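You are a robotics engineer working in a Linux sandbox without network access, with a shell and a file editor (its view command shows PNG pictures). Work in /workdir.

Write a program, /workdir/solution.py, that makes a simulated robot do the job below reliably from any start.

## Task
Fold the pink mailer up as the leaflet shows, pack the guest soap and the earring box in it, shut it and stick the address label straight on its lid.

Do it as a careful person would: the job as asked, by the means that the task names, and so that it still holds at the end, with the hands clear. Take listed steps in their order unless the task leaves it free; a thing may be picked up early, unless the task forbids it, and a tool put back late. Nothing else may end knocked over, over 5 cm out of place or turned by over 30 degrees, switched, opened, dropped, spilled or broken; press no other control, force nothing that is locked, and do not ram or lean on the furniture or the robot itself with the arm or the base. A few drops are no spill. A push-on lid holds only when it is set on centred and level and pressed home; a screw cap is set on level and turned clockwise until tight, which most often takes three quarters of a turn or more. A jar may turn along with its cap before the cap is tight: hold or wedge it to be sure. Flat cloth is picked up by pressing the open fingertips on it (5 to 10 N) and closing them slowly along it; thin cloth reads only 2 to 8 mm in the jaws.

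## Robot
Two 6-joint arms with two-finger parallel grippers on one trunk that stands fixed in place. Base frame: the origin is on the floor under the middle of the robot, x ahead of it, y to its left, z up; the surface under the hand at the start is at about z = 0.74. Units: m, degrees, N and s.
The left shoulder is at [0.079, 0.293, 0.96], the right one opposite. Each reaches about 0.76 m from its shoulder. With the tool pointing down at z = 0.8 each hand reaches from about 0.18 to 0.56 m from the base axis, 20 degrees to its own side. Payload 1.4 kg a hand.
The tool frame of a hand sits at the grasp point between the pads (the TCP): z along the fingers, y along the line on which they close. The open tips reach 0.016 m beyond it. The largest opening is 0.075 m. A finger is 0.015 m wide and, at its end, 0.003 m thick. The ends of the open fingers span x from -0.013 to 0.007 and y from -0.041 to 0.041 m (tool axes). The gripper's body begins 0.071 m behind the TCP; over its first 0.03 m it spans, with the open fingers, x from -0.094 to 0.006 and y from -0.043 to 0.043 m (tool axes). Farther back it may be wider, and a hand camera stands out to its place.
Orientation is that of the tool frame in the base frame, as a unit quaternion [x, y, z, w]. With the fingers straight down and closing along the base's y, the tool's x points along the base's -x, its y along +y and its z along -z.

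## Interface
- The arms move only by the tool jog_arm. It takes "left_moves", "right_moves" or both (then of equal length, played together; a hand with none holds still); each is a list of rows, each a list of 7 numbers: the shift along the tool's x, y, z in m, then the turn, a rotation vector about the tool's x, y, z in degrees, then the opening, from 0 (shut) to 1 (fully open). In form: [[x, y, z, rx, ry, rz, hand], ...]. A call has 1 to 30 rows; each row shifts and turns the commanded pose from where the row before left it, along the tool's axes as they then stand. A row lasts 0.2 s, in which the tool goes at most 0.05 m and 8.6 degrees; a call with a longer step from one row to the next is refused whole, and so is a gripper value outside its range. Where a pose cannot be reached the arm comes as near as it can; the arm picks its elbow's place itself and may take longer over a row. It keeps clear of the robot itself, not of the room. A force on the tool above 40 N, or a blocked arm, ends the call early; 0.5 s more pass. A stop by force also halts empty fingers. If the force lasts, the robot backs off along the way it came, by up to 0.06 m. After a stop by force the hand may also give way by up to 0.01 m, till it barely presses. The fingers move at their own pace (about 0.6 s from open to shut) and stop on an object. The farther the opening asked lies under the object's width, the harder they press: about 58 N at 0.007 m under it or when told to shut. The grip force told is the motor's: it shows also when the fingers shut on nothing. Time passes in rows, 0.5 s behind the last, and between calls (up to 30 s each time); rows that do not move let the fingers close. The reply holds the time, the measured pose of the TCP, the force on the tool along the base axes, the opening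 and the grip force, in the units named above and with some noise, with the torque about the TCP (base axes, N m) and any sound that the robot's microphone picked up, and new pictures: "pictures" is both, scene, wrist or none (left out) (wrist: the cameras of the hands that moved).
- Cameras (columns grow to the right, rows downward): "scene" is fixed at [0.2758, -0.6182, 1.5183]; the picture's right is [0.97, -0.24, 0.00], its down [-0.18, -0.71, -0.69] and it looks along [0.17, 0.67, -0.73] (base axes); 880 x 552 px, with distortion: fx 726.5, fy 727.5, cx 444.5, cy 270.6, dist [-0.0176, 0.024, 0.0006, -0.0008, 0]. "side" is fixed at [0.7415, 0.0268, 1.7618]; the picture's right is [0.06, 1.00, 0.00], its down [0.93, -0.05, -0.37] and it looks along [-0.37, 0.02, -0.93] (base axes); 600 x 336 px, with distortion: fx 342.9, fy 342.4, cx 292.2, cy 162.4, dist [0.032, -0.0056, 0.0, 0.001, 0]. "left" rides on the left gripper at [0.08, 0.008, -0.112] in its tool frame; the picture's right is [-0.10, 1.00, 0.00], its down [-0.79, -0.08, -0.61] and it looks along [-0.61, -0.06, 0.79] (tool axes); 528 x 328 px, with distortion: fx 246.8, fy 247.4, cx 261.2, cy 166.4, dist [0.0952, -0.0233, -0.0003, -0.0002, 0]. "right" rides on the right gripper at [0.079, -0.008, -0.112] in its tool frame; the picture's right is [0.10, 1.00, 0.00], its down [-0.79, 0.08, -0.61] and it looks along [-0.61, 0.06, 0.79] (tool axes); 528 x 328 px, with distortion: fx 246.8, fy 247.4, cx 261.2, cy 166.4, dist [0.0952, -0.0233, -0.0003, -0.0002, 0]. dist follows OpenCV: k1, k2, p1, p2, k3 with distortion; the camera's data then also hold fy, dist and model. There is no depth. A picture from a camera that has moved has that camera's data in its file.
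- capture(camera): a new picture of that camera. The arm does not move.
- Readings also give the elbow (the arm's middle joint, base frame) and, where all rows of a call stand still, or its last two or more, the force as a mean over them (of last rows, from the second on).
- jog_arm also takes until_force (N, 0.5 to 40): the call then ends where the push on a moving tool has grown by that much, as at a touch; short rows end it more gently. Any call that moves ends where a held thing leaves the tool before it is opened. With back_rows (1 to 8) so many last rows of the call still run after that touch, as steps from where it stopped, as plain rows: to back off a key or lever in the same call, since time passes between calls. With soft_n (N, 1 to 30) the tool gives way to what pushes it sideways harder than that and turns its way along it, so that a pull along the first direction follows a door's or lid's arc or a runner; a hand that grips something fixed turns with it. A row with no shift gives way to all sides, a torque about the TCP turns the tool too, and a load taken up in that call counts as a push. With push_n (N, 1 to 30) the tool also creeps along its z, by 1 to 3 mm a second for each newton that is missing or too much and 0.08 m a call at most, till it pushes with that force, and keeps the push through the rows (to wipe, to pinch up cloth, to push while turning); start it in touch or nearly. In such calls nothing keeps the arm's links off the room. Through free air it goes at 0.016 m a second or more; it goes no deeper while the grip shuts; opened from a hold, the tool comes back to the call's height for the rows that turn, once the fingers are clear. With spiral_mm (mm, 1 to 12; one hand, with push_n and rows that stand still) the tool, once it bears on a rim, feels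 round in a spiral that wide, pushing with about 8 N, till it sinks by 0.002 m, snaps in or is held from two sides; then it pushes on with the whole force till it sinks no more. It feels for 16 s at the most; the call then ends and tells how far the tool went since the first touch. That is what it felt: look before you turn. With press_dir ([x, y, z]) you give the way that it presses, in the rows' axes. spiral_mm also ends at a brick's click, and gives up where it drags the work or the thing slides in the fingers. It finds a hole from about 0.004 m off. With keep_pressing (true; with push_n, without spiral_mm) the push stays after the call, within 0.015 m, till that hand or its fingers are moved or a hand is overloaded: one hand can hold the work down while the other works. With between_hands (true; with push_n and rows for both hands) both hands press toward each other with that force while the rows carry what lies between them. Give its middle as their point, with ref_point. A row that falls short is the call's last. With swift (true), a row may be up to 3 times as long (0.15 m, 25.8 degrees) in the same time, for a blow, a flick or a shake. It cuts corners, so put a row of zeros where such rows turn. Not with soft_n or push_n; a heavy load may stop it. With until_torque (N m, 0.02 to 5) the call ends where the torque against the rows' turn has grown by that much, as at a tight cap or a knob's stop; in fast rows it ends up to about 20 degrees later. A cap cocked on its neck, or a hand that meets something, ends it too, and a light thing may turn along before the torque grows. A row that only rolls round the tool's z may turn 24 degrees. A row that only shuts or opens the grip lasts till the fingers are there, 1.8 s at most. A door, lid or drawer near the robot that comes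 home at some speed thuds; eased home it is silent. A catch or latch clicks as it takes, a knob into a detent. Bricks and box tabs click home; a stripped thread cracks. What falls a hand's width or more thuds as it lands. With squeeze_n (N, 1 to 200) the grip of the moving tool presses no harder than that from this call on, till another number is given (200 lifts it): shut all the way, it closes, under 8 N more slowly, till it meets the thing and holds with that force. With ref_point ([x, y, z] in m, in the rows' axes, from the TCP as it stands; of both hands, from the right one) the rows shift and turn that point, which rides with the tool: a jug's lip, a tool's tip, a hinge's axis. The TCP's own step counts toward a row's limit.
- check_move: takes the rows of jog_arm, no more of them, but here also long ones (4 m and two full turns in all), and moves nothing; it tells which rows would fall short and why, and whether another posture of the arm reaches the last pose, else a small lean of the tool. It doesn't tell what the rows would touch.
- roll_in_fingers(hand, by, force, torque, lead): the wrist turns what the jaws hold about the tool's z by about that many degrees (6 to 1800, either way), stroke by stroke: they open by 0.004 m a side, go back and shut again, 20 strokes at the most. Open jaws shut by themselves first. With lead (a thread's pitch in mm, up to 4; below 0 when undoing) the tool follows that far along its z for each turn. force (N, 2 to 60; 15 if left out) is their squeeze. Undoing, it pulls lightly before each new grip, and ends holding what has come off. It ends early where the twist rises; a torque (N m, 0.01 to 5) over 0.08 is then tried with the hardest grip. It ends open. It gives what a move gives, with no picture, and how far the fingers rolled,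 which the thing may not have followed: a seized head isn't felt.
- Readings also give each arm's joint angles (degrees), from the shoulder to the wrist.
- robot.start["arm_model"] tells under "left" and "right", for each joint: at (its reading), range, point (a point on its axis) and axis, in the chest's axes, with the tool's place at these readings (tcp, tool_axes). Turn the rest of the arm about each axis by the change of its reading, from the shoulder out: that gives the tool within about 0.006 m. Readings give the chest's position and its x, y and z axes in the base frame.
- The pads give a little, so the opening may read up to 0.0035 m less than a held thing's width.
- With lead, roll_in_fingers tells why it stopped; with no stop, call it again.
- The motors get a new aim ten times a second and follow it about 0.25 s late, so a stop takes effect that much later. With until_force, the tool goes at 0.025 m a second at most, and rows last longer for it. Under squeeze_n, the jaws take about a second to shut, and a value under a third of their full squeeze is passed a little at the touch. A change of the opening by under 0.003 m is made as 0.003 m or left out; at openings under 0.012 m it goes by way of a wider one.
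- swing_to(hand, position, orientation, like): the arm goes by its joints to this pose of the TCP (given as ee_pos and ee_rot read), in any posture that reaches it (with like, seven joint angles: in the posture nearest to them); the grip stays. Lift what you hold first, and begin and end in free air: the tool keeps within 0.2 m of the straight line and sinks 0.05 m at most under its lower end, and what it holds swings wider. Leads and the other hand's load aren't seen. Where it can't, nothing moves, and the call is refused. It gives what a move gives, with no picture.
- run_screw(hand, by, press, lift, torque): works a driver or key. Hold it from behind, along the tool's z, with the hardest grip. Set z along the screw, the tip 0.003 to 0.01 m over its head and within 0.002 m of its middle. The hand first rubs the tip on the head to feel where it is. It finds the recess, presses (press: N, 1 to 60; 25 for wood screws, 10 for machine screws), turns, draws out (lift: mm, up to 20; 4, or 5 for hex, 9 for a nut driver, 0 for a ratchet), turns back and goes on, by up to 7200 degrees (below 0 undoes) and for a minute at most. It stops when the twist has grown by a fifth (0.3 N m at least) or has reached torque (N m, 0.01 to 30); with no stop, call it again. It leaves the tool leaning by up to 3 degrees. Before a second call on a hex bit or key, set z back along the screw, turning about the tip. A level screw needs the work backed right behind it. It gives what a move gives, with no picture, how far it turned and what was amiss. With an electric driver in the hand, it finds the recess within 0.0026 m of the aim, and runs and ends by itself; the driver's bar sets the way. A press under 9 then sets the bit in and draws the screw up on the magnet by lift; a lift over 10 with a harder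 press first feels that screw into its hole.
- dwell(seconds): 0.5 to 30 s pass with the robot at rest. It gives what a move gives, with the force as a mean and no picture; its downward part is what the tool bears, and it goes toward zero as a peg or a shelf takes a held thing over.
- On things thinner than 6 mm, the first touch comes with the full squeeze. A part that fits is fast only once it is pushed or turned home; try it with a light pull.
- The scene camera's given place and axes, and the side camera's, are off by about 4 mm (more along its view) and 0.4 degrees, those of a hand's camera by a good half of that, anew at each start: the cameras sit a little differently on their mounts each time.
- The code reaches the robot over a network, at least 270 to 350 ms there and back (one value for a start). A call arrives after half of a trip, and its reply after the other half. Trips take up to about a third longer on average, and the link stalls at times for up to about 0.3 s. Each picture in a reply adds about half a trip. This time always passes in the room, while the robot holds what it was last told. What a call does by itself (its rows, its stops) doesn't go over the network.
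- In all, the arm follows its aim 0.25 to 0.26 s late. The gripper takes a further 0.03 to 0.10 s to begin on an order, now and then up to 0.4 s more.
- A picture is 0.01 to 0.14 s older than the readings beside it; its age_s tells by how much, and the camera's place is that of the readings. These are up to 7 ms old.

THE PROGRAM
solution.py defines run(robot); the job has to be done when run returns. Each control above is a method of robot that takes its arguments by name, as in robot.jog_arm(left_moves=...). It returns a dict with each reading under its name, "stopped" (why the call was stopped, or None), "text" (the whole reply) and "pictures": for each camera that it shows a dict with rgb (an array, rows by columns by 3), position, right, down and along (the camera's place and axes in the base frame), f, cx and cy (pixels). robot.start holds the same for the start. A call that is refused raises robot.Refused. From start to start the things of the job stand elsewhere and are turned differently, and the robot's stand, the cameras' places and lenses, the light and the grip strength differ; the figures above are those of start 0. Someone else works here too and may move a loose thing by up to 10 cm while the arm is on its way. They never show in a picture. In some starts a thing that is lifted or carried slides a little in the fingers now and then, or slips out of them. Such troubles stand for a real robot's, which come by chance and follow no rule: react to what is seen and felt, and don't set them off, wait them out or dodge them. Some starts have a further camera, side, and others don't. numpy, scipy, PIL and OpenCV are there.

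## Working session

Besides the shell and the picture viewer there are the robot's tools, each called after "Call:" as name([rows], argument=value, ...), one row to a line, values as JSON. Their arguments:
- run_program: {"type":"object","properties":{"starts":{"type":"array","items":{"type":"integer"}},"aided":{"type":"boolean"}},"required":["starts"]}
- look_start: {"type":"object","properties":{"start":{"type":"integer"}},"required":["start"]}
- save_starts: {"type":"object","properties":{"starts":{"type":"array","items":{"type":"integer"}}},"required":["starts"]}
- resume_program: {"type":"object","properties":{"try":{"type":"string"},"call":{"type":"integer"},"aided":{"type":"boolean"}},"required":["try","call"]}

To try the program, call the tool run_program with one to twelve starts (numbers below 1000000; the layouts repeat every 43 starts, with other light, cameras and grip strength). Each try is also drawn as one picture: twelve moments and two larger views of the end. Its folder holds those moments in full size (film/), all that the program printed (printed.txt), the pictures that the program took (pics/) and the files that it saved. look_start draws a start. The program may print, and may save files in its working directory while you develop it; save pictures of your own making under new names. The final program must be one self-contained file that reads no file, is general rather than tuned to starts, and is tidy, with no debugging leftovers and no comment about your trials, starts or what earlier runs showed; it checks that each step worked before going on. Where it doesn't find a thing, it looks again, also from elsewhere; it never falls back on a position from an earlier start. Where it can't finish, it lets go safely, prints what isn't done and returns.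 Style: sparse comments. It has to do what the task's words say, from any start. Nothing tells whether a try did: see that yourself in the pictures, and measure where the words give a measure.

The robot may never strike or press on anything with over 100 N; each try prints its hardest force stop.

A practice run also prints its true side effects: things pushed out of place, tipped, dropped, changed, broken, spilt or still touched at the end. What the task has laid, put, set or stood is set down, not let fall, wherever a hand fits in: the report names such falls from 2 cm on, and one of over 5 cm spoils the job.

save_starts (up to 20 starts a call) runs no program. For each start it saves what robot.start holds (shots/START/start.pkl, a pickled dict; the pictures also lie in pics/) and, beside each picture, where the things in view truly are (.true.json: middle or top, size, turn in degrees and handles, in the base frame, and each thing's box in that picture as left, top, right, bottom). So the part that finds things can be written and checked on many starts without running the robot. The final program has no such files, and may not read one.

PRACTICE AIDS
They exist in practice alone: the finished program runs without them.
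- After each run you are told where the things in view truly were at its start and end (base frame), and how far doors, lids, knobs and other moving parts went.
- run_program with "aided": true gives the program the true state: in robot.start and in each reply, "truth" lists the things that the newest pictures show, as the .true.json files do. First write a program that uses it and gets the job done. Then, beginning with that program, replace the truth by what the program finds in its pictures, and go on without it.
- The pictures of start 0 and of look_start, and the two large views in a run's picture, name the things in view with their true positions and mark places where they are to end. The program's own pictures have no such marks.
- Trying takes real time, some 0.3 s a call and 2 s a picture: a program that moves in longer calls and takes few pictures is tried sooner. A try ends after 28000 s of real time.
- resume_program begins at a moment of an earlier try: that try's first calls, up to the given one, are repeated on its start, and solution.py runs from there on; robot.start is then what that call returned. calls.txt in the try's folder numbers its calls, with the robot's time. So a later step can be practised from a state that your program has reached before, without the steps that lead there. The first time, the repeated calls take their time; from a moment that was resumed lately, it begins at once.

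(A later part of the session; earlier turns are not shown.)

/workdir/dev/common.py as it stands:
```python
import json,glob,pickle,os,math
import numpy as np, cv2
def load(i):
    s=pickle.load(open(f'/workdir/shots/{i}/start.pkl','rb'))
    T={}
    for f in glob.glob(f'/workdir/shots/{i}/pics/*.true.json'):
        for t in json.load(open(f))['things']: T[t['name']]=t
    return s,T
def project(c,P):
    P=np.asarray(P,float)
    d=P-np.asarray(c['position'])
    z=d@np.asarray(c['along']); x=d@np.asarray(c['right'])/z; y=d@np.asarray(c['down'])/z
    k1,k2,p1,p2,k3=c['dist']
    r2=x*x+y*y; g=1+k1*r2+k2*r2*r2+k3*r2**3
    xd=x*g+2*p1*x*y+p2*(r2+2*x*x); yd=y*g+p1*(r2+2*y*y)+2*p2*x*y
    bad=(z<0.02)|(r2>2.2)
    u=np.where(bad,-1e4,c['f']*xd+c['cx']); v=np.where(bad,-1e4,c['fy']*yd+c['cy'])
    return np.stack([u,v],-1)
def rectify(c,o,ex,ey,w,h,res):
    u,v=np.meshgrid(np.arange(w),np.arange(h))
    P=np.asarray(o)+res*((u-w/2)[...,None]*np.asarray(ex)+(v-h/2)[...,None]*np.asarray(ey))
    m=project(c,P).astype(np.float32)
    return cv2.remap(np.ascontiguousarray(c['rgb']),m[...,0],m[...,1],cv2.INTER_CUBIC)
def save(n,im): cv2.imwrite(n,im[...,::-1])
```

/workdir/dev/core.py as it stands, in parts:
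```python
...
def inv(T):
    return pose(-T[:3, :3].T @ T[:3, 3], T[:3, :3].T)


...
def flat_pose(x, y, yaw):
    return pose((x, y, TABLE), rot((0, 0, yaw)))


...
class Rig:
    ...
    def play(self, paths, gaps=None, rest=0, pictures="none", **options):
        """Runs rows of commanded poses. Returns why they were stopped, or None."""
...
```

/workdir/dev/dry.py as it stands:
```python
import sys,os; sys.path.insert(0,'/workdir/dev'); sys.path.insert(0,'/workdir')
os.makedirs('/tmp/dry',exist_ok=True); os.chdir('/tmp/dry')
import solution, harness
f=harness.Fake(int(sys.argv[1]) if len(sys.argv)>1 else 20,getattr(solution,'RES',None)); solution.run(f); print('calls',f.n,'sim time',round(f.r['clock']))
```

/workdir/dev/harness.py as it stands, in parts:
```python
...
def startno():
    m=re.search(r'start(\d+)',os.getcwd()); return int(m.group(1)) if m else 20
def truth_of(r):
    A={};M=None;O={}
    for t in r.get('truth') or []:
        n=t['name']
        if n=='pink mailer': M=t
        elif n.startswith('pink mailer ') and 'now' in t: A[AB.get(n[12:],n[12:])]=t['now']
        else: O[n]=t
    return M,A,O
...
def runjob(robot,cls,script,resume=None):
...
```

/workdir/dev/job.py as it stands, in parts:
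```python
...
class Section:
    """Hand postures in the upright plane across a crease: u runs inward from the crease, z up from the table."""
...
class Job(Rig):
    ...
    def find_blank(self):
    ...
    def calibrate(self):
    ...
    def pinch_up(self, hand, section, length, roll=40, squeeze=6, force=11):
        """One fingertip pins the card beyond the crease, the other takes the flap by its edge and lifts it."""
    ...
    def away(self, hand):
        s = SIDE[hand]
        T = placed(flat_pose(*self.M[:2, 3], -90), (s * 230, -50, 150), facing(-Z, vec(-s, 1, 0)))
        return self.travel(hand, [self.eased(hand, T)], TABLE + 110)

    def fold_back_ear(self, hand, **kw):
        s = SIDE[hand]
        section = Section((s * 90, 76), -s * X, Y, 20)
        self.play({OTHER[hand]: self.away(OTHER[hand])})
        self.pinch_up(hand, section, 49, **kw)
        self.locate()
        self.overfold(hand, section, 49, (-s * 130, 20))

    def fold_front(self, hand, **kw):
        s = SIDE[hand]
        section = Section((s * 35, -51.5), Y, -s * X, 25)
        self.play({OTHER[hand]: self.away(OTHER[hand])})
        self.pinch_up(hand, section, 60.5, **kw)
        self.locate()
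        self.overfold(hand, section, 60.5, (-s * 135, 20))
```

```bash
cd /workdir && cat >> dev/harness.py <<'E'
def true_M(j):
    M,_,_=truth_of(j.reply)
    return None if M is None else flat_pose(1000*M['centre'][0],1000*M['centre'][1],M['yaw'])
class Aided:
    "locate() from the truth, shifted as the calibration saw it"
    def lock(j):
        T=true_M(j); j.bias=np.eye(4) if T is None else j.M@inv(T)
    def locate(j,*a,**k):
        if true_M(j) is not None: j.M=j.bias@true_M(j)
E
cat > solution.py <<'E'
import sys; sys.path.insert(0,'/workdir/dev')
from harness import *
from job import *
RES=None
class J(Aided,Job): pass
def script(j):
    j.find_blank(); j.calibrate(); j.lock()
    kw=dict(zip(('squeeze','force'),{20:(6,11),18:(4,11),61:(6,16),63:(9,16)}[startno()]))
    j.fold_back_ear('left',**kw); j.locate(); j.fold_front('left',**kw); j.locate()
    j.play({'left':j.away('left')})
    j.pinch_up('right',Section((161.1,0),-X,Y,20),60,**kw)
def run(robot): runjob(robot,J,script,RES)
E
for s in 20 18; do echo == $s; python3 dev/dry.py $s 2>&1 | tail -8; done
```

```text
== 20
calls 28 sim time 80
== 18
calls 28 sim time 79
```

Call:
run_program(starts=[20,18,61,63], aided=true)

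```text
start 20: the program ran to its end; ended at 95 s after 28 calls; force stops 3, the hardest at 64 N; side effects: none; picture: runs/021_start20/film.png
truly, at the start (base frame, m): pink mailer middle [0.438, 0.045, 0.741], turned -86.0 degrees; guest soap middle [0.679, 0.22, 0.749], turned 51.0 degrees; pink mailer inside top [0.442, 0.046, 0.743], turned -86.0 degrees; earring box middle [0.375, 0.306, 0.749], turned -77.0 degrees; address label middle [0.61, -0.24, 0.815], turned -64.0 degrees; pink mailer right front ear middle [0.365, -0.073, 0.741], turned to -0.0 degrees (shut 90.0, open 0.0); pink mailer front wall middle [0.356, 0.04, 0.741], turned to 0.0 degrees (shut 90.0, open 0.0); pink mailer left front ear middle [0.349, 0.152, 0.741], turned to -0.0 degrees (shut 90.0, open 0.0); pink mailer left inner wall middle [0.424, 0.236, 0.741], turned to -0.0 degrees (shut 90.0, open 0.0); pink mailer left wall top middle [0.426, 0.203, 0.741], turned to -0.0 degrees (shut 90.0, open 0.0); pink mailer left outer wall middle [0.429, 0.169, 0.741], turned to -0.0 degrees (shut 90.0, open 0.0); pink mailer right outer wall middle [0.446, -0.078, 0.741], turned to -0.0 degrees (shut 90.0, open 0.0); pink mailer right wall top middle [0.449, -0.112, 0.741], turned to -0.0 degrees (shut 90.0, open 0.0); pink mailer right inner wall middle [0.451, -0.145, 0.741], turned to -0.0 degrees (shut 90.0, open 0.0); pink mailer left back ear middle [0.51, 0.163, 0.741], turned to 0.0 degrees (shut 90.0, open 0.0); pink mailer right back ear middle [0.526, -0.061, 0.741], turned to 0.0 degrees (shut 90.0, open 0.0)
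truly, at the end (base frame, m): pink mailer middle [0.437, 0.048, 0.742], turned -86.0 degrees; guest soap middle [0.679, 0.22, 0.749], turned 51.0 degrees; pink mailer inside top [0.441, 0.048, 0.743], turned -86.0 degrees; earring box middle [0.375, 0.306, 0.749], turned -77.0 degrees; address label middle [0.61, -0.24, 0.815], turned -64.0 degrees; pink mailer right inner wall middle [0.45, -0.142, 0.747], turned to 11.6 degrees (shut 90.0, open 0.0); pink mailer right wall top middle [0.447, -0.109, 0.742], turned to -0.5 degrees (shut 90.0, open 0.0); pink mailer right outer wall middle [0.445, -0.076, 0.742], turned to 0.0 degrees (shut 90.0, open 0.0); pink mailer right back ear middle [0.525, -0.059, 0.742], turned to 0.0 degrees (shut 90.0, open 0.0); pink mailer right front ear middle [0.364, -0.069, 0.742], turned to 0.0 degrees (shut 90.0, open 0.0); pink mailer left inner wall middle [0.425, 0.239, 0.742], turned to -0.0 degrees (shut 90.0, open 0.0); pink mailer left wall top middle [0.427, 0.206, 0.742], turned to -0.0 degrees (shut 90.0, open 0.0); pink mailer right lid wing middle [0.606, -0.045, 0.742], turned to 0.0 degrees (shut 90.0, open 0.0); pink mailer left outer wall middle [0.429, 0.172, 0.742], turned to 0.0 degrees (shut 90.0, open 0.0); pink mailer back wall middle [0.519, 0.054, 0.742], turned to -0.0 degrees (shut 90.0, open 0.0); pink mailer front wall middle [0.356, 0.043, 0.742], turned to 0.3 degrees (shut 90.0, open 0.0)
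truly, parts that move: pink mailer right front ear turns from 90 (shut) to 0 (open) degrees: -0 at the start, -0 to -0 on the way, 0 at the end; pink mailer front wall turns from 90 (shut) to 0 (open) degrees: 0 at the start, 0 to 0.3 on the way, 0.3 at the end; pink mailer left front ear turns from 90 (shut) to 0 (open) degrees: -0 at the start, -0 to -0 on the way, 0 at the end; pink mailer left inner wall turns from 90 (shut) to 0 (open) degrees: -0 at the start, -0 to -0 on the way, -0 at the end; pink mailer left wall top turns from 90 (shut) to 0 (open) degrees: -0 at the start, -0 to -0 on the way, -0 at the end; pink mailer left outer wall turns from 90 (shut) to 0 (open) degrees: -0 at the start, -0 to 0.1 on the way, 0 at the end; pink mailer right outer wall turns from 90 (shut) to 0 (open) degrees: -0 at the start, -0 to 0.1 on the way, 0 at the end; pink mailer right wall top turns from 90 (shut) to 0 (open) degrees: -0 at the start, -0.6 to 0.3 on the way, -0.5 at the end

start 18: the program ran to its end; ended at 92 s after 28 calls; force stops 0; side effects: none; picture: runs/021_start18/film.png
truly, at the start (base frame, m): pink mailer middle [0.361, -0.016, 0.741], turned -96.0 degrees; guest soap middle [0.591, 0.206, 0.749], turned 6.0 degrees; pink mailer inside top [0.365, -0.017, 0.743], turned -96.0 degrees; earring box middle [0.331, 0.255, 0.749], turned -107.0 degrees; address label middle [0.414, -0.447, 0.815], turned -123.0 degrees; pink mailer right outer wall middle [0.348, -0.14, 0.741], turned to -0.0 degrees (shut 90.0, open 0.0); pink mailer left front ear middle [0.293, 0.104, 0.741], turned to -0.0 degrees (shut 90.0, open 0.0); pink mailer right front ear middle [0.269, -0.12, 0.741], turned to -0.0 degrees (shut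 90.0, open 0.0); pink mailer right wall top middle [0.344, -0.173, 0.741], turned to -0.0 degrees (shut 90.0, open 0.0); pink mailer left outer wall middle [0.374, 0.107, 0.741], turned to -0.0 degrees (shut 90.0, open 0.0); pink mailer right inner wall middle [0.341, -0.206, 0.741], turned to -0.0 degrees (shut 90.0, open 0.0); pink mailer left wall top middle [0.378, 0.141, 0.741], turned to -0.0 degrees (shut 90.0, open 0.0); pink mailer front wall middle [0.28, -0.008, 0.741], turned to 0.0 degrees (shut 90.0, open 0.0); pink mailer left inner wall middle [0.381, 0.174, 0.741], turned to -0.0 degrees (shut 90.0, open 0.0); pink mailer right back ear middle [0.429, -0.137, 0.741], turned to 0.0 degrees (shut 90.0, open 0.0); pink mailer left back ear middle [0.453, 0.087, 0.741], turned to 0.0 degrees (shut 90.0, open 0.0)
truly, at the end (base frame, m): pink mailer middle [0.367, -0.012, 0.742], turned -95.0 degrees; guest soap middle [0.591, 0.206, 0.749], turned 6.0 degrees; pink mailer inside top [0.371, -0.012, 0.743], turned -95.0 degrees; earring box middle [0.331, 0.255, 0.749], turned -107.0 degrees; address label middle [0.414, -0.447, 0.815], turned -123.0 degrees; pink mailer right inner wall middle [0.349, -0.201, 0.747], turned to 11.0 degrees (shut 90.0, open 0.0); pink mailer right wall top middle [0.352, -0.169, 0.742], turned to -1.0 degrees (shut 90.0, open 0.0); pink mailer right outer wall middle [0.355, -0.135, 0.742], turned to 0.1 degrees (shut 90.0, open 0.0); pink mailer right front ear middle [0.276, -0.116, 0.742], turned to 0.1 degrees (shut 90.0, open 0.0); pink mailer right back ear middle [0.437, -0.132, 0.742], turned to 0.1 degrees (shut 90.0, open 0.0); pink mailer left inner wall middle [0.385, 0.178, 0.742], turned to 0.0 degrees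 (shut 90.0, open 0.0); pink mailer left wall top middle [0.382, 0.145, 0.742], turned to 0.0 degrees (shut 90.0, open 0.0); pink mailer left front ear middle [0.298, 0.108, 0.742], turned to 0.0 degrees (shut 90.0, open 0.0); pink mailer right lid wing middle [0.519, -0.131, 0.742], turned to 0.0 degrees (shut 90.0, open 0.0); pink mailer left outer wall middle [0.379, 0.112, 0.742], turned to 0.0 degrees (shut 90.0, open 0.0); pink mailer front wall middle [0.286, -0.004, 0.742], turned to 0.1 degrees (shut 90.0, open 0.0)
truly, parts that move: pink mailer right outer wall turns from 90 (shut) to 0 (open) degrees: -0 at the start, -0 to 0.1 on the way, 0.1 at the end; pink mailer left front ear turns from 90 (shut) to 0 (open) degrees: -0 at the start, -0 to -0 on the way, 0 at the end; pink mailer right front ear turns from 90 (shut) to 0 (open) degrees: -0 at the start, -0 to 0.1 on the way, 0.1 at the end; pink mailer right wall top turns from 90 (shut) to 0 (open) degrees: -0 at the start, -1.3 to 0.4 on the way, -1 at the end; pink mailer left outer wall turns from 90 (shut) to 0 (open) degrees: -0 at the start, -0 to -0 on the way, 0 at the end; pink mailer right inner wall turns from 90 (shut) to 0 (open) degrees: -0 at the start, -0 to 11 on the way, 11 at the end; pink mailer left wall top turns from 90 (shut) to 0 (open) degrees: -0 at the start, -0 to -0 on the way, 0 at the end; pink mailer front wall turns from 90 (shut) to 0 (open) degrees: 0 at the start, 0 to 0.1 on the way, 0.1 at the end

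start 61: the program ran to its end; ended at 94 s after 28 calls; force stops 0; side effects: none; picture: runs/021_start61/film.png
truly, at the start (base frame, m): pink mailer middle [0.361, -0.016, 0.741], turned -96.0 degrees; guest soap middle [0.591, 0.206, 0.749], turned 6.0 degrees; pink mailer inside top [0.365, -0.017, 0.743], turned -96.0 degrees; earring box middle [0.331, 0.255, 0.749], turned -107.0 degrees; address label middle [0.414, -0.447, 0.815], turned -123.0 degrees; pink mailer left inner wall middle [0.381, 0.174, 0.741], turned to -0.0 degrees (shut 90.0, open 0.0); pink mailer right outer wall middle [0.348, -0.14, 0.741], turned to -0.0 degrees (shut 90.0, open 0.0); pink mailer left wall top middle [0.378, 0.141, 0.741], turned to -0.0 degrees (shut 90.0, open 0.0); pink mailer right front ear middle [0.269, -0.12, 0.741], turned to -0.0 degrees (shut 90.0, open 0.0); pink mailer right wall top middle [0.344, -0.173, 0.741], turned to -0.0 degrees (shut 90.0, open 0.0); pink mailer left outer wall middle [0.374, 0.107, 0.741], turned to -0.0 degrees (shut 90.0, open 0.0); pink mailer right inner wall middle [0.341, -0.206, 0.741], turned to -0.0 degrees (shut 90.0, open 0.0); pink mailer left front ear middle [0.293, 0.104, 0.741], turned to -0.0 degrees (shut 90.0, open 0.0); pink mailer right back ear middle [0.429, -0.137, 0.741], turned to 0.0 degrees (shut 90.0, open 0.0); pink mailer front wall middle [0.28, -0.008, 0.741], turned to 0.0 degrees (shut 90.0, open 0.0); pink mailer left back ear middle [0.453, 0.087, 0.741], turned to 0.0 degrees (shut 90.0, open 0.0)
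truly, at the end (base frame, m): pink mailer middle [0.362, -0.01, 0.742], turned -96.0 degrees; guest soap middle [0.591, 0.206, 0.749], turned 6.0 degrees; pink mailer inside top [0.366, -0.01, 0.743], turned -96.0 degrees; earring box middle [0.331, 0.255, 0.749], turned -107.0 degrees; address label middle [0.414, -0.447, 0.815], turned -123.0 degrees; pink mailer right inner wall middle [0.343, -0.199, 0.747], turned to 10.5 degrees (shut 90.0, open 0.0); pink mailer right wall top middle [0.346, -0.167, 0.742], turned to -0.8 degrees (shut 90.0, open 0.0); pink mailer right outer wall middle [0.35, -0.133, 0.742], turned to 0.1 degrees (shut 90.0, open 0.0); pink mailer right back ear middle [0.431, -0.13, 0.742], turned to 0.0 degrees (shut 90.0, open 0.0); pink mailer right front ear middle [0.271, -0.114, 0.742], turned to 0.0 degrees (shut 90.0, open 0.0); pink mailer left inner wall middle [0.381, 0.18, 0.742], turned to 0.0 degrees (shut 90.0, open 0.0); pink mailer right lid wing middle [0.513, -0.13, 0.742], turned to 0.0 degrees (shut 90.0, open 0.0); pink mailer left wall top middle [0.378, 0.147, 0.742], turned to 0.0 degrees (shut 90.0, open 0.0); pink mailer left front ear middle [0.293, 0.11, 0.742], turned to 0.0 degrees (shut 90.0, open 0.0); pink mailer left outer wall middle [0.374, 0.114, 0.742], turned to 0.1 degrees (shut 90.0, open 0.0); pink mailer back wall middle [0.444, -0.018, 0.742], turned to -0.0 degrees (shut 90.0, open 0.0)
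truly, parts that move: pink mailer left inner wall turns from 90 (shut) to 0 (open) degrees: -0 at the start, -0 to -0 on the way, 0 at the end; pink mailer right outer wall turns from 90 (shut) to 0 (open) degrees: -0 at the start, -0.1 to 0.1 on the way, 0.1 at the end; pink mailer left wall top turns from 90 (shut) to 0 (open) degrees: -0 at the start, -0 to -0 on the way, 0 at the end; pink mailer right front ear turns from 90 (shut) to 0 (open) degrees: -0 at the start, -0 to -0 on the way, 0 at the end; pink mailer right wall top turns from 90 (shut) to 0 (open) degrees: -0 at the start, -0.8 to 5.1 on the way, -0.8 at the end; pink mailer left outer wall turns from 90 (shut) to 0 (open) degrees: -0 at the start, -0 to 0.1 on the way, 0.1 at the end; pink mailer right inner wall turns from 90 (shut) to 0 (open) degrees: -0 at the start, -0 to 36.6 on the way, 10.5 at the end; pink mailer left front ear turns from 90 (shut) to 0 (open) degrees: -0 at the start, -0 to -0 on the way, 0 at the end

start 63: the program ran to its end; ended at 95 s after 28 calls; force stops 2, the hardest at 65 N; side effects: none; picture: runs/021_start63/film.png
truly, at the start (base frame, m): pink mailer middle [0.438, 0.045, 0.741], turned -86.0 degrees; guest soap middle [0.679, 0.219, 0.749], turned 51.0 degrees; pink mailer inside top [0.442, 0.046, 0.743], turned -86.0 degrees; earring box middle [0.375, 0.306, 0.749], turned -77.0 degrees; address label middle [0.61, -0.24, 0.815], turned -64.0 degrees; pink mailer left front ear middle [0.349, 0.152, 0.741], turned to -0.0 degrees (shut 90.0, open 0.0); pink mailer left outer wall middle [0.429, 0.169, 0.741], turned to -0.0 degrees (shut 90.0, open 0.0); pink mailer left wall top middle [0.426, 0.203, 0.741], turned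 to -0.0 degrees (shut 90.0, open 0.0); pink mailer left inner wall middle [0.424, 0.236, 0.741], turned to -0.0 degrees (shut 90.0, open 0.0); pink mailer front wall middle [0.356, 0.039, 0.741], turned to 0.0 degrees (shut 90.0, open 0.0); pink mailer left back ear middle [0.51, 0.163, 0.741], turned to 0.0 degrees (shut 90.0, open 0.0); pink mailer right front ear middle [0.365, -0.073, 0.741], turned to -0.0 degrees (shut 90.0, open 0.0); pink mailer back wall middle [0.52, 0.051, 0.741], turned to -0.0 degrees (shut 90.0, open 0.0); pink mailer right outer wall middle [0.446, -0.078, 0.741], turned to -0.0 degrees (shut 90.0, open 0.0); pink mailer right wall top middle [0.449, -0.112, 0.741], turned to -0.0 degrees (shut 90.0, open 0.0); pink mailer left lid wing middle [0.592, 0.161, 0.741], turned to 0.0 degrees (shut 90.0, open 0.0)
truly, at the end (base frame, m): pink mailer middle [0.438, 0.048, 0.742], turned -88.0 degrees; guest soap middle [0.679, 0.219, 0.749], turned 51.0 degrees; pink mailer inside top [0.442, 0.048, 0.743], turned -88.0 degrees; earring box middle [0.375, 0.306, 0.749], turned -77.0 degrees; address label middle [0.61, -0.24, 0.815], turned -64.0 degrees; pink mailer right inner wall middle [0.444, -0.141, 0.75], turned to 16.3 degrees (shut 90.0, open 0.0); pink mailer right wall top middle [0.443, -0.11, 0.742], turned to -0.7 degrees (shut 90.0, open 0.0); pink mailer right outer wall middle [0.442, -0.076, 0.742], turned to 0.1 degrees (shut 90.0, open 0.0); pink mailer right front ear middle [0.362, -0.067, 0.749], turned to 0.3 degrees (shut 90.0, open 0.0); pink mailer right back ear middle [0.522, -0.062, 0.742], turned to 0.3 degrees (shut 90.0, open 0.0); pink mailer left inner wall middle [0.432, 0.239, 0.742], turned to -0.0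 degrees (shut 90.0, open 0.0); pink mailer left wall top middle [0.433, 0.206, 0.742], turned to -0.0 degrees (shut 90.0, open 0.0); pink mailer right lid wing middle [0.604, -0.051, 0.742], turned to 0.2 degrees (shut 90.0, open 0.0); pink mailer left outer wall middle [0.434, 0.172, 0.742], turned to 0.1 degrees (shut 90.0, open 0.0); pink mailer front wall middle [0.358, 0.046, 0.749], turned to 14.9 degrees (shut 90.0, open 0.0); pink mailer left front ear middle [0.355, 0.158, 0.749], turned to 0.0 degrees (shut 90.0, open 0.0)
truly, parts that move: pink mailer left front ear turns from 90 (shut) to 0 (open) degrees: -0 at the start, -0 to -0 on the way, 0 at the end; pink mailer left outer wall turns from 90 (shut) to 0 (open) degrees: -0 at the start, -0 to 0.3 on the way, 0.1 at the end; pink mailer left wall top turns from 90 (shut) to 0 (open) degrees: -0 at the start, -0 to -0 on the way, -0 at the end; pink mailer left inner wall turns from 90 (shut) to 0 (open) degrees: -0 at the start, -0 to -0 on the way, -0 at the end; pink mailer front wall turns from 90 (shut) to 0 (open) degrees: 0 at the start, 0 to 14.9 on the way, 14.9 at the end; pink mailer left back ear turns from 90 (shut) to 0 (open) degrees: 0 at the start, 0 to 172 on the way, 92 at the end; pink mailer right front ear turns from 90 (shut) to 0 (open) degrees: -0 at the start, -0 to 0.3 on the way, 0.3 at the end; pink mailer back wall turns from 90 (shut) to 0 (open) degrees: -0 at the start, -0 to -0 on the way, 0 at the end
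```

```bash
cd /workdir && for s in 20 18 61 63; do echo == $s; grep -A100 '^5 ' runs/021_start$s/log.txt | grep -v 'fold_\|:108\|script' | cut -c1-150 | sed 's/ r\[.*w0.0//'; done
```

```text
== 20
7 22s pinch_up:110 l[-114.    75.4    1.4] F[ 0  2 11] w69.9 M(7,3,-1) 
8 29s pinch_up:111 l[-112.2   75.9    1.4] F[-1 -1 10] w57.1 M(3,3,-1) 
9 32s pinch_up:115 l[-97.2  77.9  11.9] F[6 3 7] w21.8 M(3,2,-2) 
10 33s pinch_up:117 l[-106.5   83.5   57.4] F[ 2  3 -2] w75.0 M(3,3,-2) 
11 38s overfold:129 l[-137.7   81.9   15.1] F[ 0 -1  2] w30.2 M(7,3,-1) 
12 42s follow:102 l[-48.5  76.3  14.4] F[-1  0  4] w30.2 M(7,3,-1) 
13 46s follow:102 l[-103.3   84.    73.1] F[ 2  0 -3] w30.2 M(7,3,-1) 
16 55s pinch_up:110 l[-31.6 -86.3   3.6] F[-1 -2 10] w75.0 M(7,2,-1) 
17 61s pinch_up:111 l[-31.7 -84.1   3.5] F[1 1 8] w63.4 M(7,1,-1) 
18 64s pinch_up:115 l[-31.2 -68.1  16.7] F[-1 -3  6] w38.0 M(7,5,-0) 
19 65s pinch_up:117 l[-27.2 -73.2  61.3] F[ 2  1 -2] w75.0 M(8,5,-0) 
20 70s overfold:129 l[ -35.4 -114.3   13.4] F[ -3 -10  11] w29.8 M(7,3,-1)  STOP row 17 (left hand): the force o
21 72s follow:102 l[ -35.6 -114.3   13.3] F[-3 -4 11] w29.8 M(7,3,-1)  STOP row 3 (left hand): the force on the tool passed its limit at 60 
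22 73s follow:102 l[ -35.8 -113.9   12.9] F[-3 -6 14] w29.8 M(7,3,-1)  STOP row 2 (left hand): the force on the tool passed its limit at 64 
25 83s pinch_up:110 r[190.2   1.    2.9] F[-1  1 14] w75.0 M(6,1,-2) 
26 89s pinch_up:111 r[189.4   1.    3.1] F[ 1 -2 14] w67.4 M(8,1,-2) 
27 93s pinch_up:115 r[175.9   3.3  19.4] F[ 2 -4  6] w35.1 M(7,-0,-1) RI=12
28 94s pinch_up:117 r[180.5   8.5  61.3] F[ 0  1 -2] w75.0 M(7,-0,-1) RI=12
wall 463
== 18
7 22s pinch_up:110 l[-110.8   78.6    4.9] F[-2 -2 15] w69.8 M(-10,-1,2) 
8 28s pinch_up:111 l[-109.9   78.5    4.8] F[ 0  0 14] w67.4 M(-11,-1,2) 
9 31s pinch_up:115 l[-91.6  82.   21.9] F[ 0 -3 11] w38.9 M(-12,-0,2) 
10 32s pinch_up:117 l[-99.3  83.9  62.2] F[ 3  4 -2] w74.6 M(-12,-0,2) 
11 36s overfold:129 l[-140.3   79.4   16.4] F[0 0 2] w30.1 M(-11,-1,2) 
12 41s follow:102 l[-48.5  75.3  16.6] F[-5 -6 10] w29.9 M(-11,-1,2) 
13 44s follow:102 l[-103.6   80.1   73.6] F[ 1  0 -3] w30.1 M(-11,-1,2) 
16 53s pinch_up:110 l[-31.1 -85.6   5.1] F[-1 -2 18] w74.4 M(-10,-1,2) 
17 59s pinch_up:111 l[-30.4 -83.8   5.2] F[-2 -3 16] w65.5 M(-10,-2,2) 
18 62s pinch_up:115 l[-28.6 -65.2  21.3] F[-1 -1 12] w36.4 M(-10,-3,2) 
19 64s pinch_up:117 l[-27.  -74.1  63.8] F[ 0 -1 -2] w75.0 M(-10,-5,2) 
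20 66s overfold:129 l[ -20.1 -102.5   71.3] F[ 3  3 -2] w30.5 M(-10,-1,2)  !! left hand out of reach: row 11 (row 1
21 68s follow:102 l[ -23.9 -101.8   46.8] F[-1  1  3] w30.5 M(-10,-1,2)  !! left hand out of reach: row 2 (row 2: the arm would meet the robot's body;
22 72s follow:102 l[-24.9 -66.7  85.5] F[-1  0 -3] w30.5 M(-7,8,1) 
25 81s pinch_up:110 r[191.8  -0.2   2.5] F[ 0 -3  8] w74.9 M(-10,-1,2) 
26 87s pinch_up:111 r[191.3  -0.3   2.5] F[ 2 -2  9] w67.7 M(-9,-1,3) 
27 90s pinch_up:115 r[179.4   0.4  21.4] F[ 3 -2  6] w56.6 M(-14,-3,3) RI=11 RT=-1
28 92s pinch_up:117 r[180.5   7.   63.5] F[ 0  1 -2] w74.9 M(-15,-2,4) RI=11 RT=-1
wall 425
== 61
7 22s pinch_up:110 l[-112.2   76.8    4.1] F[-2 -3 20] w69.9 M(-9,-0,2) 
8 29s pinch_up:111 l[-112.4   76.8    4.2] F[-1 -1 19] w67.8 M(-10,-0,2) 
9 32s pinch_up:115 l[-90.4  79.6  15.2] F[ 0 -2  8] w16.2 M(-13,0,2) 
10 34s pinch_up:117 l[-104.6   83.3   64. ] F[ 0  0 -2] w75.0 M(-13,0,2) 
11 38s overfold:129 l[-139.7   78.4   14.6] F[0 0 2] w30.3 M(-9,-0,2) 
12 42s follow:102 l[-48.3  75.9  16.8] F[-5 -3 10] w30.0 M(-9,-0,2) 
13 45s follow:102 l[-103.7   82.1   75.1] F[ 1  0 -3] w30.3 M(-9,-0,2) 
16 54s pinch_up:110 l[-32.9 -86.8   4.4] F[-2 -4 22] w74.1 M(-9,-0,2) 
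17 61s pinch_up:111 l[-33.4 -85.6   4.7] F[-1 -1 22] w72.0 M(-9,-1,2) 
18 63s pinch_up:115 l[-30.  -64.7  22.1] F[-1  2 15] w40.8 M(-9,-2,2) 
19 65s pinch_up:117 l[-26.1 -74.3  65.1] F[ 1  1 -2] w74.7 M(-9,-3,2) 
20 68s overfold:129 l[ -22.8 -104.8   71.4] F[ 1  3 -1] w30.0 M(-9,-0,2)  !! left hand out of reach: row 11 (row
21 70s follow:102 l[ -26.3 -103.8   46.9] F[0 0 2] w30.0 M(-9,-0,2)  !! left hand out of reach: row 2 (row 2: the arm would meet the robot's body; sho
22 73s follow:102 l[-22.1 -63.9  85.6] F[ 0  0 -2] w30.0 M(-9,2,2) 
25 83s pinch_up:110 r[191.7  -0.4   2.2] F[ 0 -2 17] w75.0 M(-9,-0,2) 
26 89s pinch_up:111 r[191.9  -0.4   2.3] F[ 0  0 14] w70.5 M(-8,-0,2) 
27 92s pinch_up:115 r[182.7  -0.7  22.7] F[ 0  0 13] w59.4 M(-9,-0,2) RI=37 RT=5
28 94s pinch_up:117 r[180.9   6.9  61.3] F[ 0  1 -2] w74.7 M(-11,0,2) RI=10 RT=-1
wall 445
== 63
7 23s pinch_up:110 l[-113.4   75.2    0.6] F[-1  0 12] w70.0 M(4,1,-1) 
8 29s pinch_up:111 l[-111.8   74.8    0.7] F[-1 -3 11] w54.8 M(1,0,-1) 
9 32s pinch_up:115 l[-103.8   75.2   15.9] F[ 1  1 13] w42.0 M(2,-2,-3) LBE=43
10 33s pinch_up:117 l[-103.6   83.6   55.5] F[-1  2 -2] w75.2 M(3,-1,-3) LBE=17
11 38s overfold:129 l[-139.    78.9   14.7] F[0 0 2] w29.6 M(4,1,-1) LBE=17
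12 42s follow:102 l[-48.4  78.8  17.5] F[-2 -2  7] w29.2 M(4,1,-1) LBE=172
13 45s follow:102 l[-104.6   83.4   75.4] F[ 1  0 -3] w29.6 M(4,1,-1) LBE=92
16 55s pinch_up:110 l[-33.5 -85.1   2.8] F[-1 -2 12] w74.8 M(5,1,-1) LBE=92
17 62s pinch_up:111 l[-33.5 -83.8   2.6] F[ 0 -3 13] w65.6 M(5,-1,-1) LBE=92
18 64s pinch_up:115 l[-35.4 -69.4  16.7] F[-1 -4 10] w43.6 M(4,3,-1) F=15 LBE=92
19 66s pinch_up:117 l[-29.8 -72.4  58.3] F[ 1  1 -2] w75.2 M(5,4,-1) F=15 LBE=92
20 70s overfold:129 l[ -38.3 -115.1   12.3] F[ -8 -18  28] w30.0 M(4,1,-1) F=15
21 72s follow:102 l[ -38.3 -115.1   12.2] F[ -7 -19  23] w30.4 M(4,1,-1) F=15 STOP row 2 (left hand): the force on the tool passed its limit at 65 
22 74s follow:102 l[ -37.9 -115.6   12.1] F[-3 -7 16] w30.0 M(3,1,-1) F=15 STOP row 2 (left hand): the force on the tool passed its limit at 60 
25 83s pinch_up:110 r[190.7  -0.2   2. ] F[-1  1 17] w74.8 M(3,-1,-1) F=15
26 90s pinch_up:111 r[190.4   0.1   2. ] F[ 0 -1 17] w66.8 M(5,-1,-1) F=15
27 93s pinch_up:115 r[182.3   1.3  25.3] F[-2  1 18] w56.8 M(4,0,-1) F=15 RI=43
28 94s pinch_up:117 r[181.3   8.3  61.8] F[-1  1 -2] w74.8 M(2,0,-1) F=15 RI=16
wall 453
```

```bash
cd /workdir && ls -la . dev
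```

```text
.:
total 44
drwxr-xr-x  8 agent agent 4096 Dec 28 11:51 .
drwxr-xr-x 22 root  root  4096 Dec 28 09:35 ..
drwxr-xr-x  3 agent agent 4096 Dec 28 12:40 dev
drwxr-xr-x  2 agent agent 4096 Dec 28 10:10 out
drwxr-xr-x  2 agent agent 4096 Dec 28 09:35 pics
drwxr-xr-x 37 agent agent 4096 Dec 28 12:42 runs
drwxr-xr-x 50 agent agent 4096 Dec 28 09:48 shots
-rw-r--r--  1 agent agent  492 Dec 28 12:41 solution.py
drwxr-xr-x  3 agent agent 4096 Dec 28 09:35 start0

dev:
total 144
drwxr-xr-x 3 agent agent  4096 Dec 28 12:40 .
drwxr-xr-x 8 agent agent  4096 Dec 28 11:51 ..
drwxr-xr-x 2 agent agent  4096 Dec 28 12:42 __pycache__
-rw-r--r-- 1 agent agent  1067 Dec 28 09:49 common.py
-rw-r--r-- 1 agent agent 24709 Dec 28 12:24 core.py
-rw-r--r-- 1 agent agent   322 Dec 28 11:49 dry.py
-rw-r--r-- 1 agent agent  5834 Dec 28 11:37 exp.py
-rw-r--r-- 1 agent agent  1526 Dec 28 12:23 fric.py
-rw-r--r-- 1 agent agent  1272 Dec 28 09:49 geom.py
-rw-r--r-- 1 agent agent  7259 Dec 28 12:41 harness.py
-rw-r--r-- 1 agent agent  7706 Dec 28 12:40 job.py
-rw-r--r-- 1 agent agent  1312 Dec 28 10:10 kfit.py
-rw-r--r-- 1 agent agent  1346 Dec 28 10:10 kin.py
-rw-r--r-- 1 agent agent  3838 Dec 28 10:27 lib.py
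-rw-r--r-- 1 agent agent   855 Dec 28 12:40 local.py
-rw-r--r-- 1 agent agent  3749 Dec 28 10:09 outl.py
-rw-r--r-- 1 agent agent  1310 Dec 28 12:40 replay.py
-rw-r--r-- 1 agent agent  1159 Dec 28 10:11 sheet.py
-rw-r--r-- 1 agent agent 12774 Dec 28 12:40 sim.py
-rw-r--r-- 1 agent agent  1440 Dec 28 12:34 stiff.py
-rw-r--r-- 1 agent agent   981 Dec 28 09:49 summ.py
-rw-r--r-- 1 agent agent  1778 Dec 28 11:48 t_fing.py
-rw-r--r-- 1 agent agent   753 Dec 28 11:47 t_fing2.py
-rw-r--r-- 1 agent agent  1998 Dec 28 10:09 wfit.py
```

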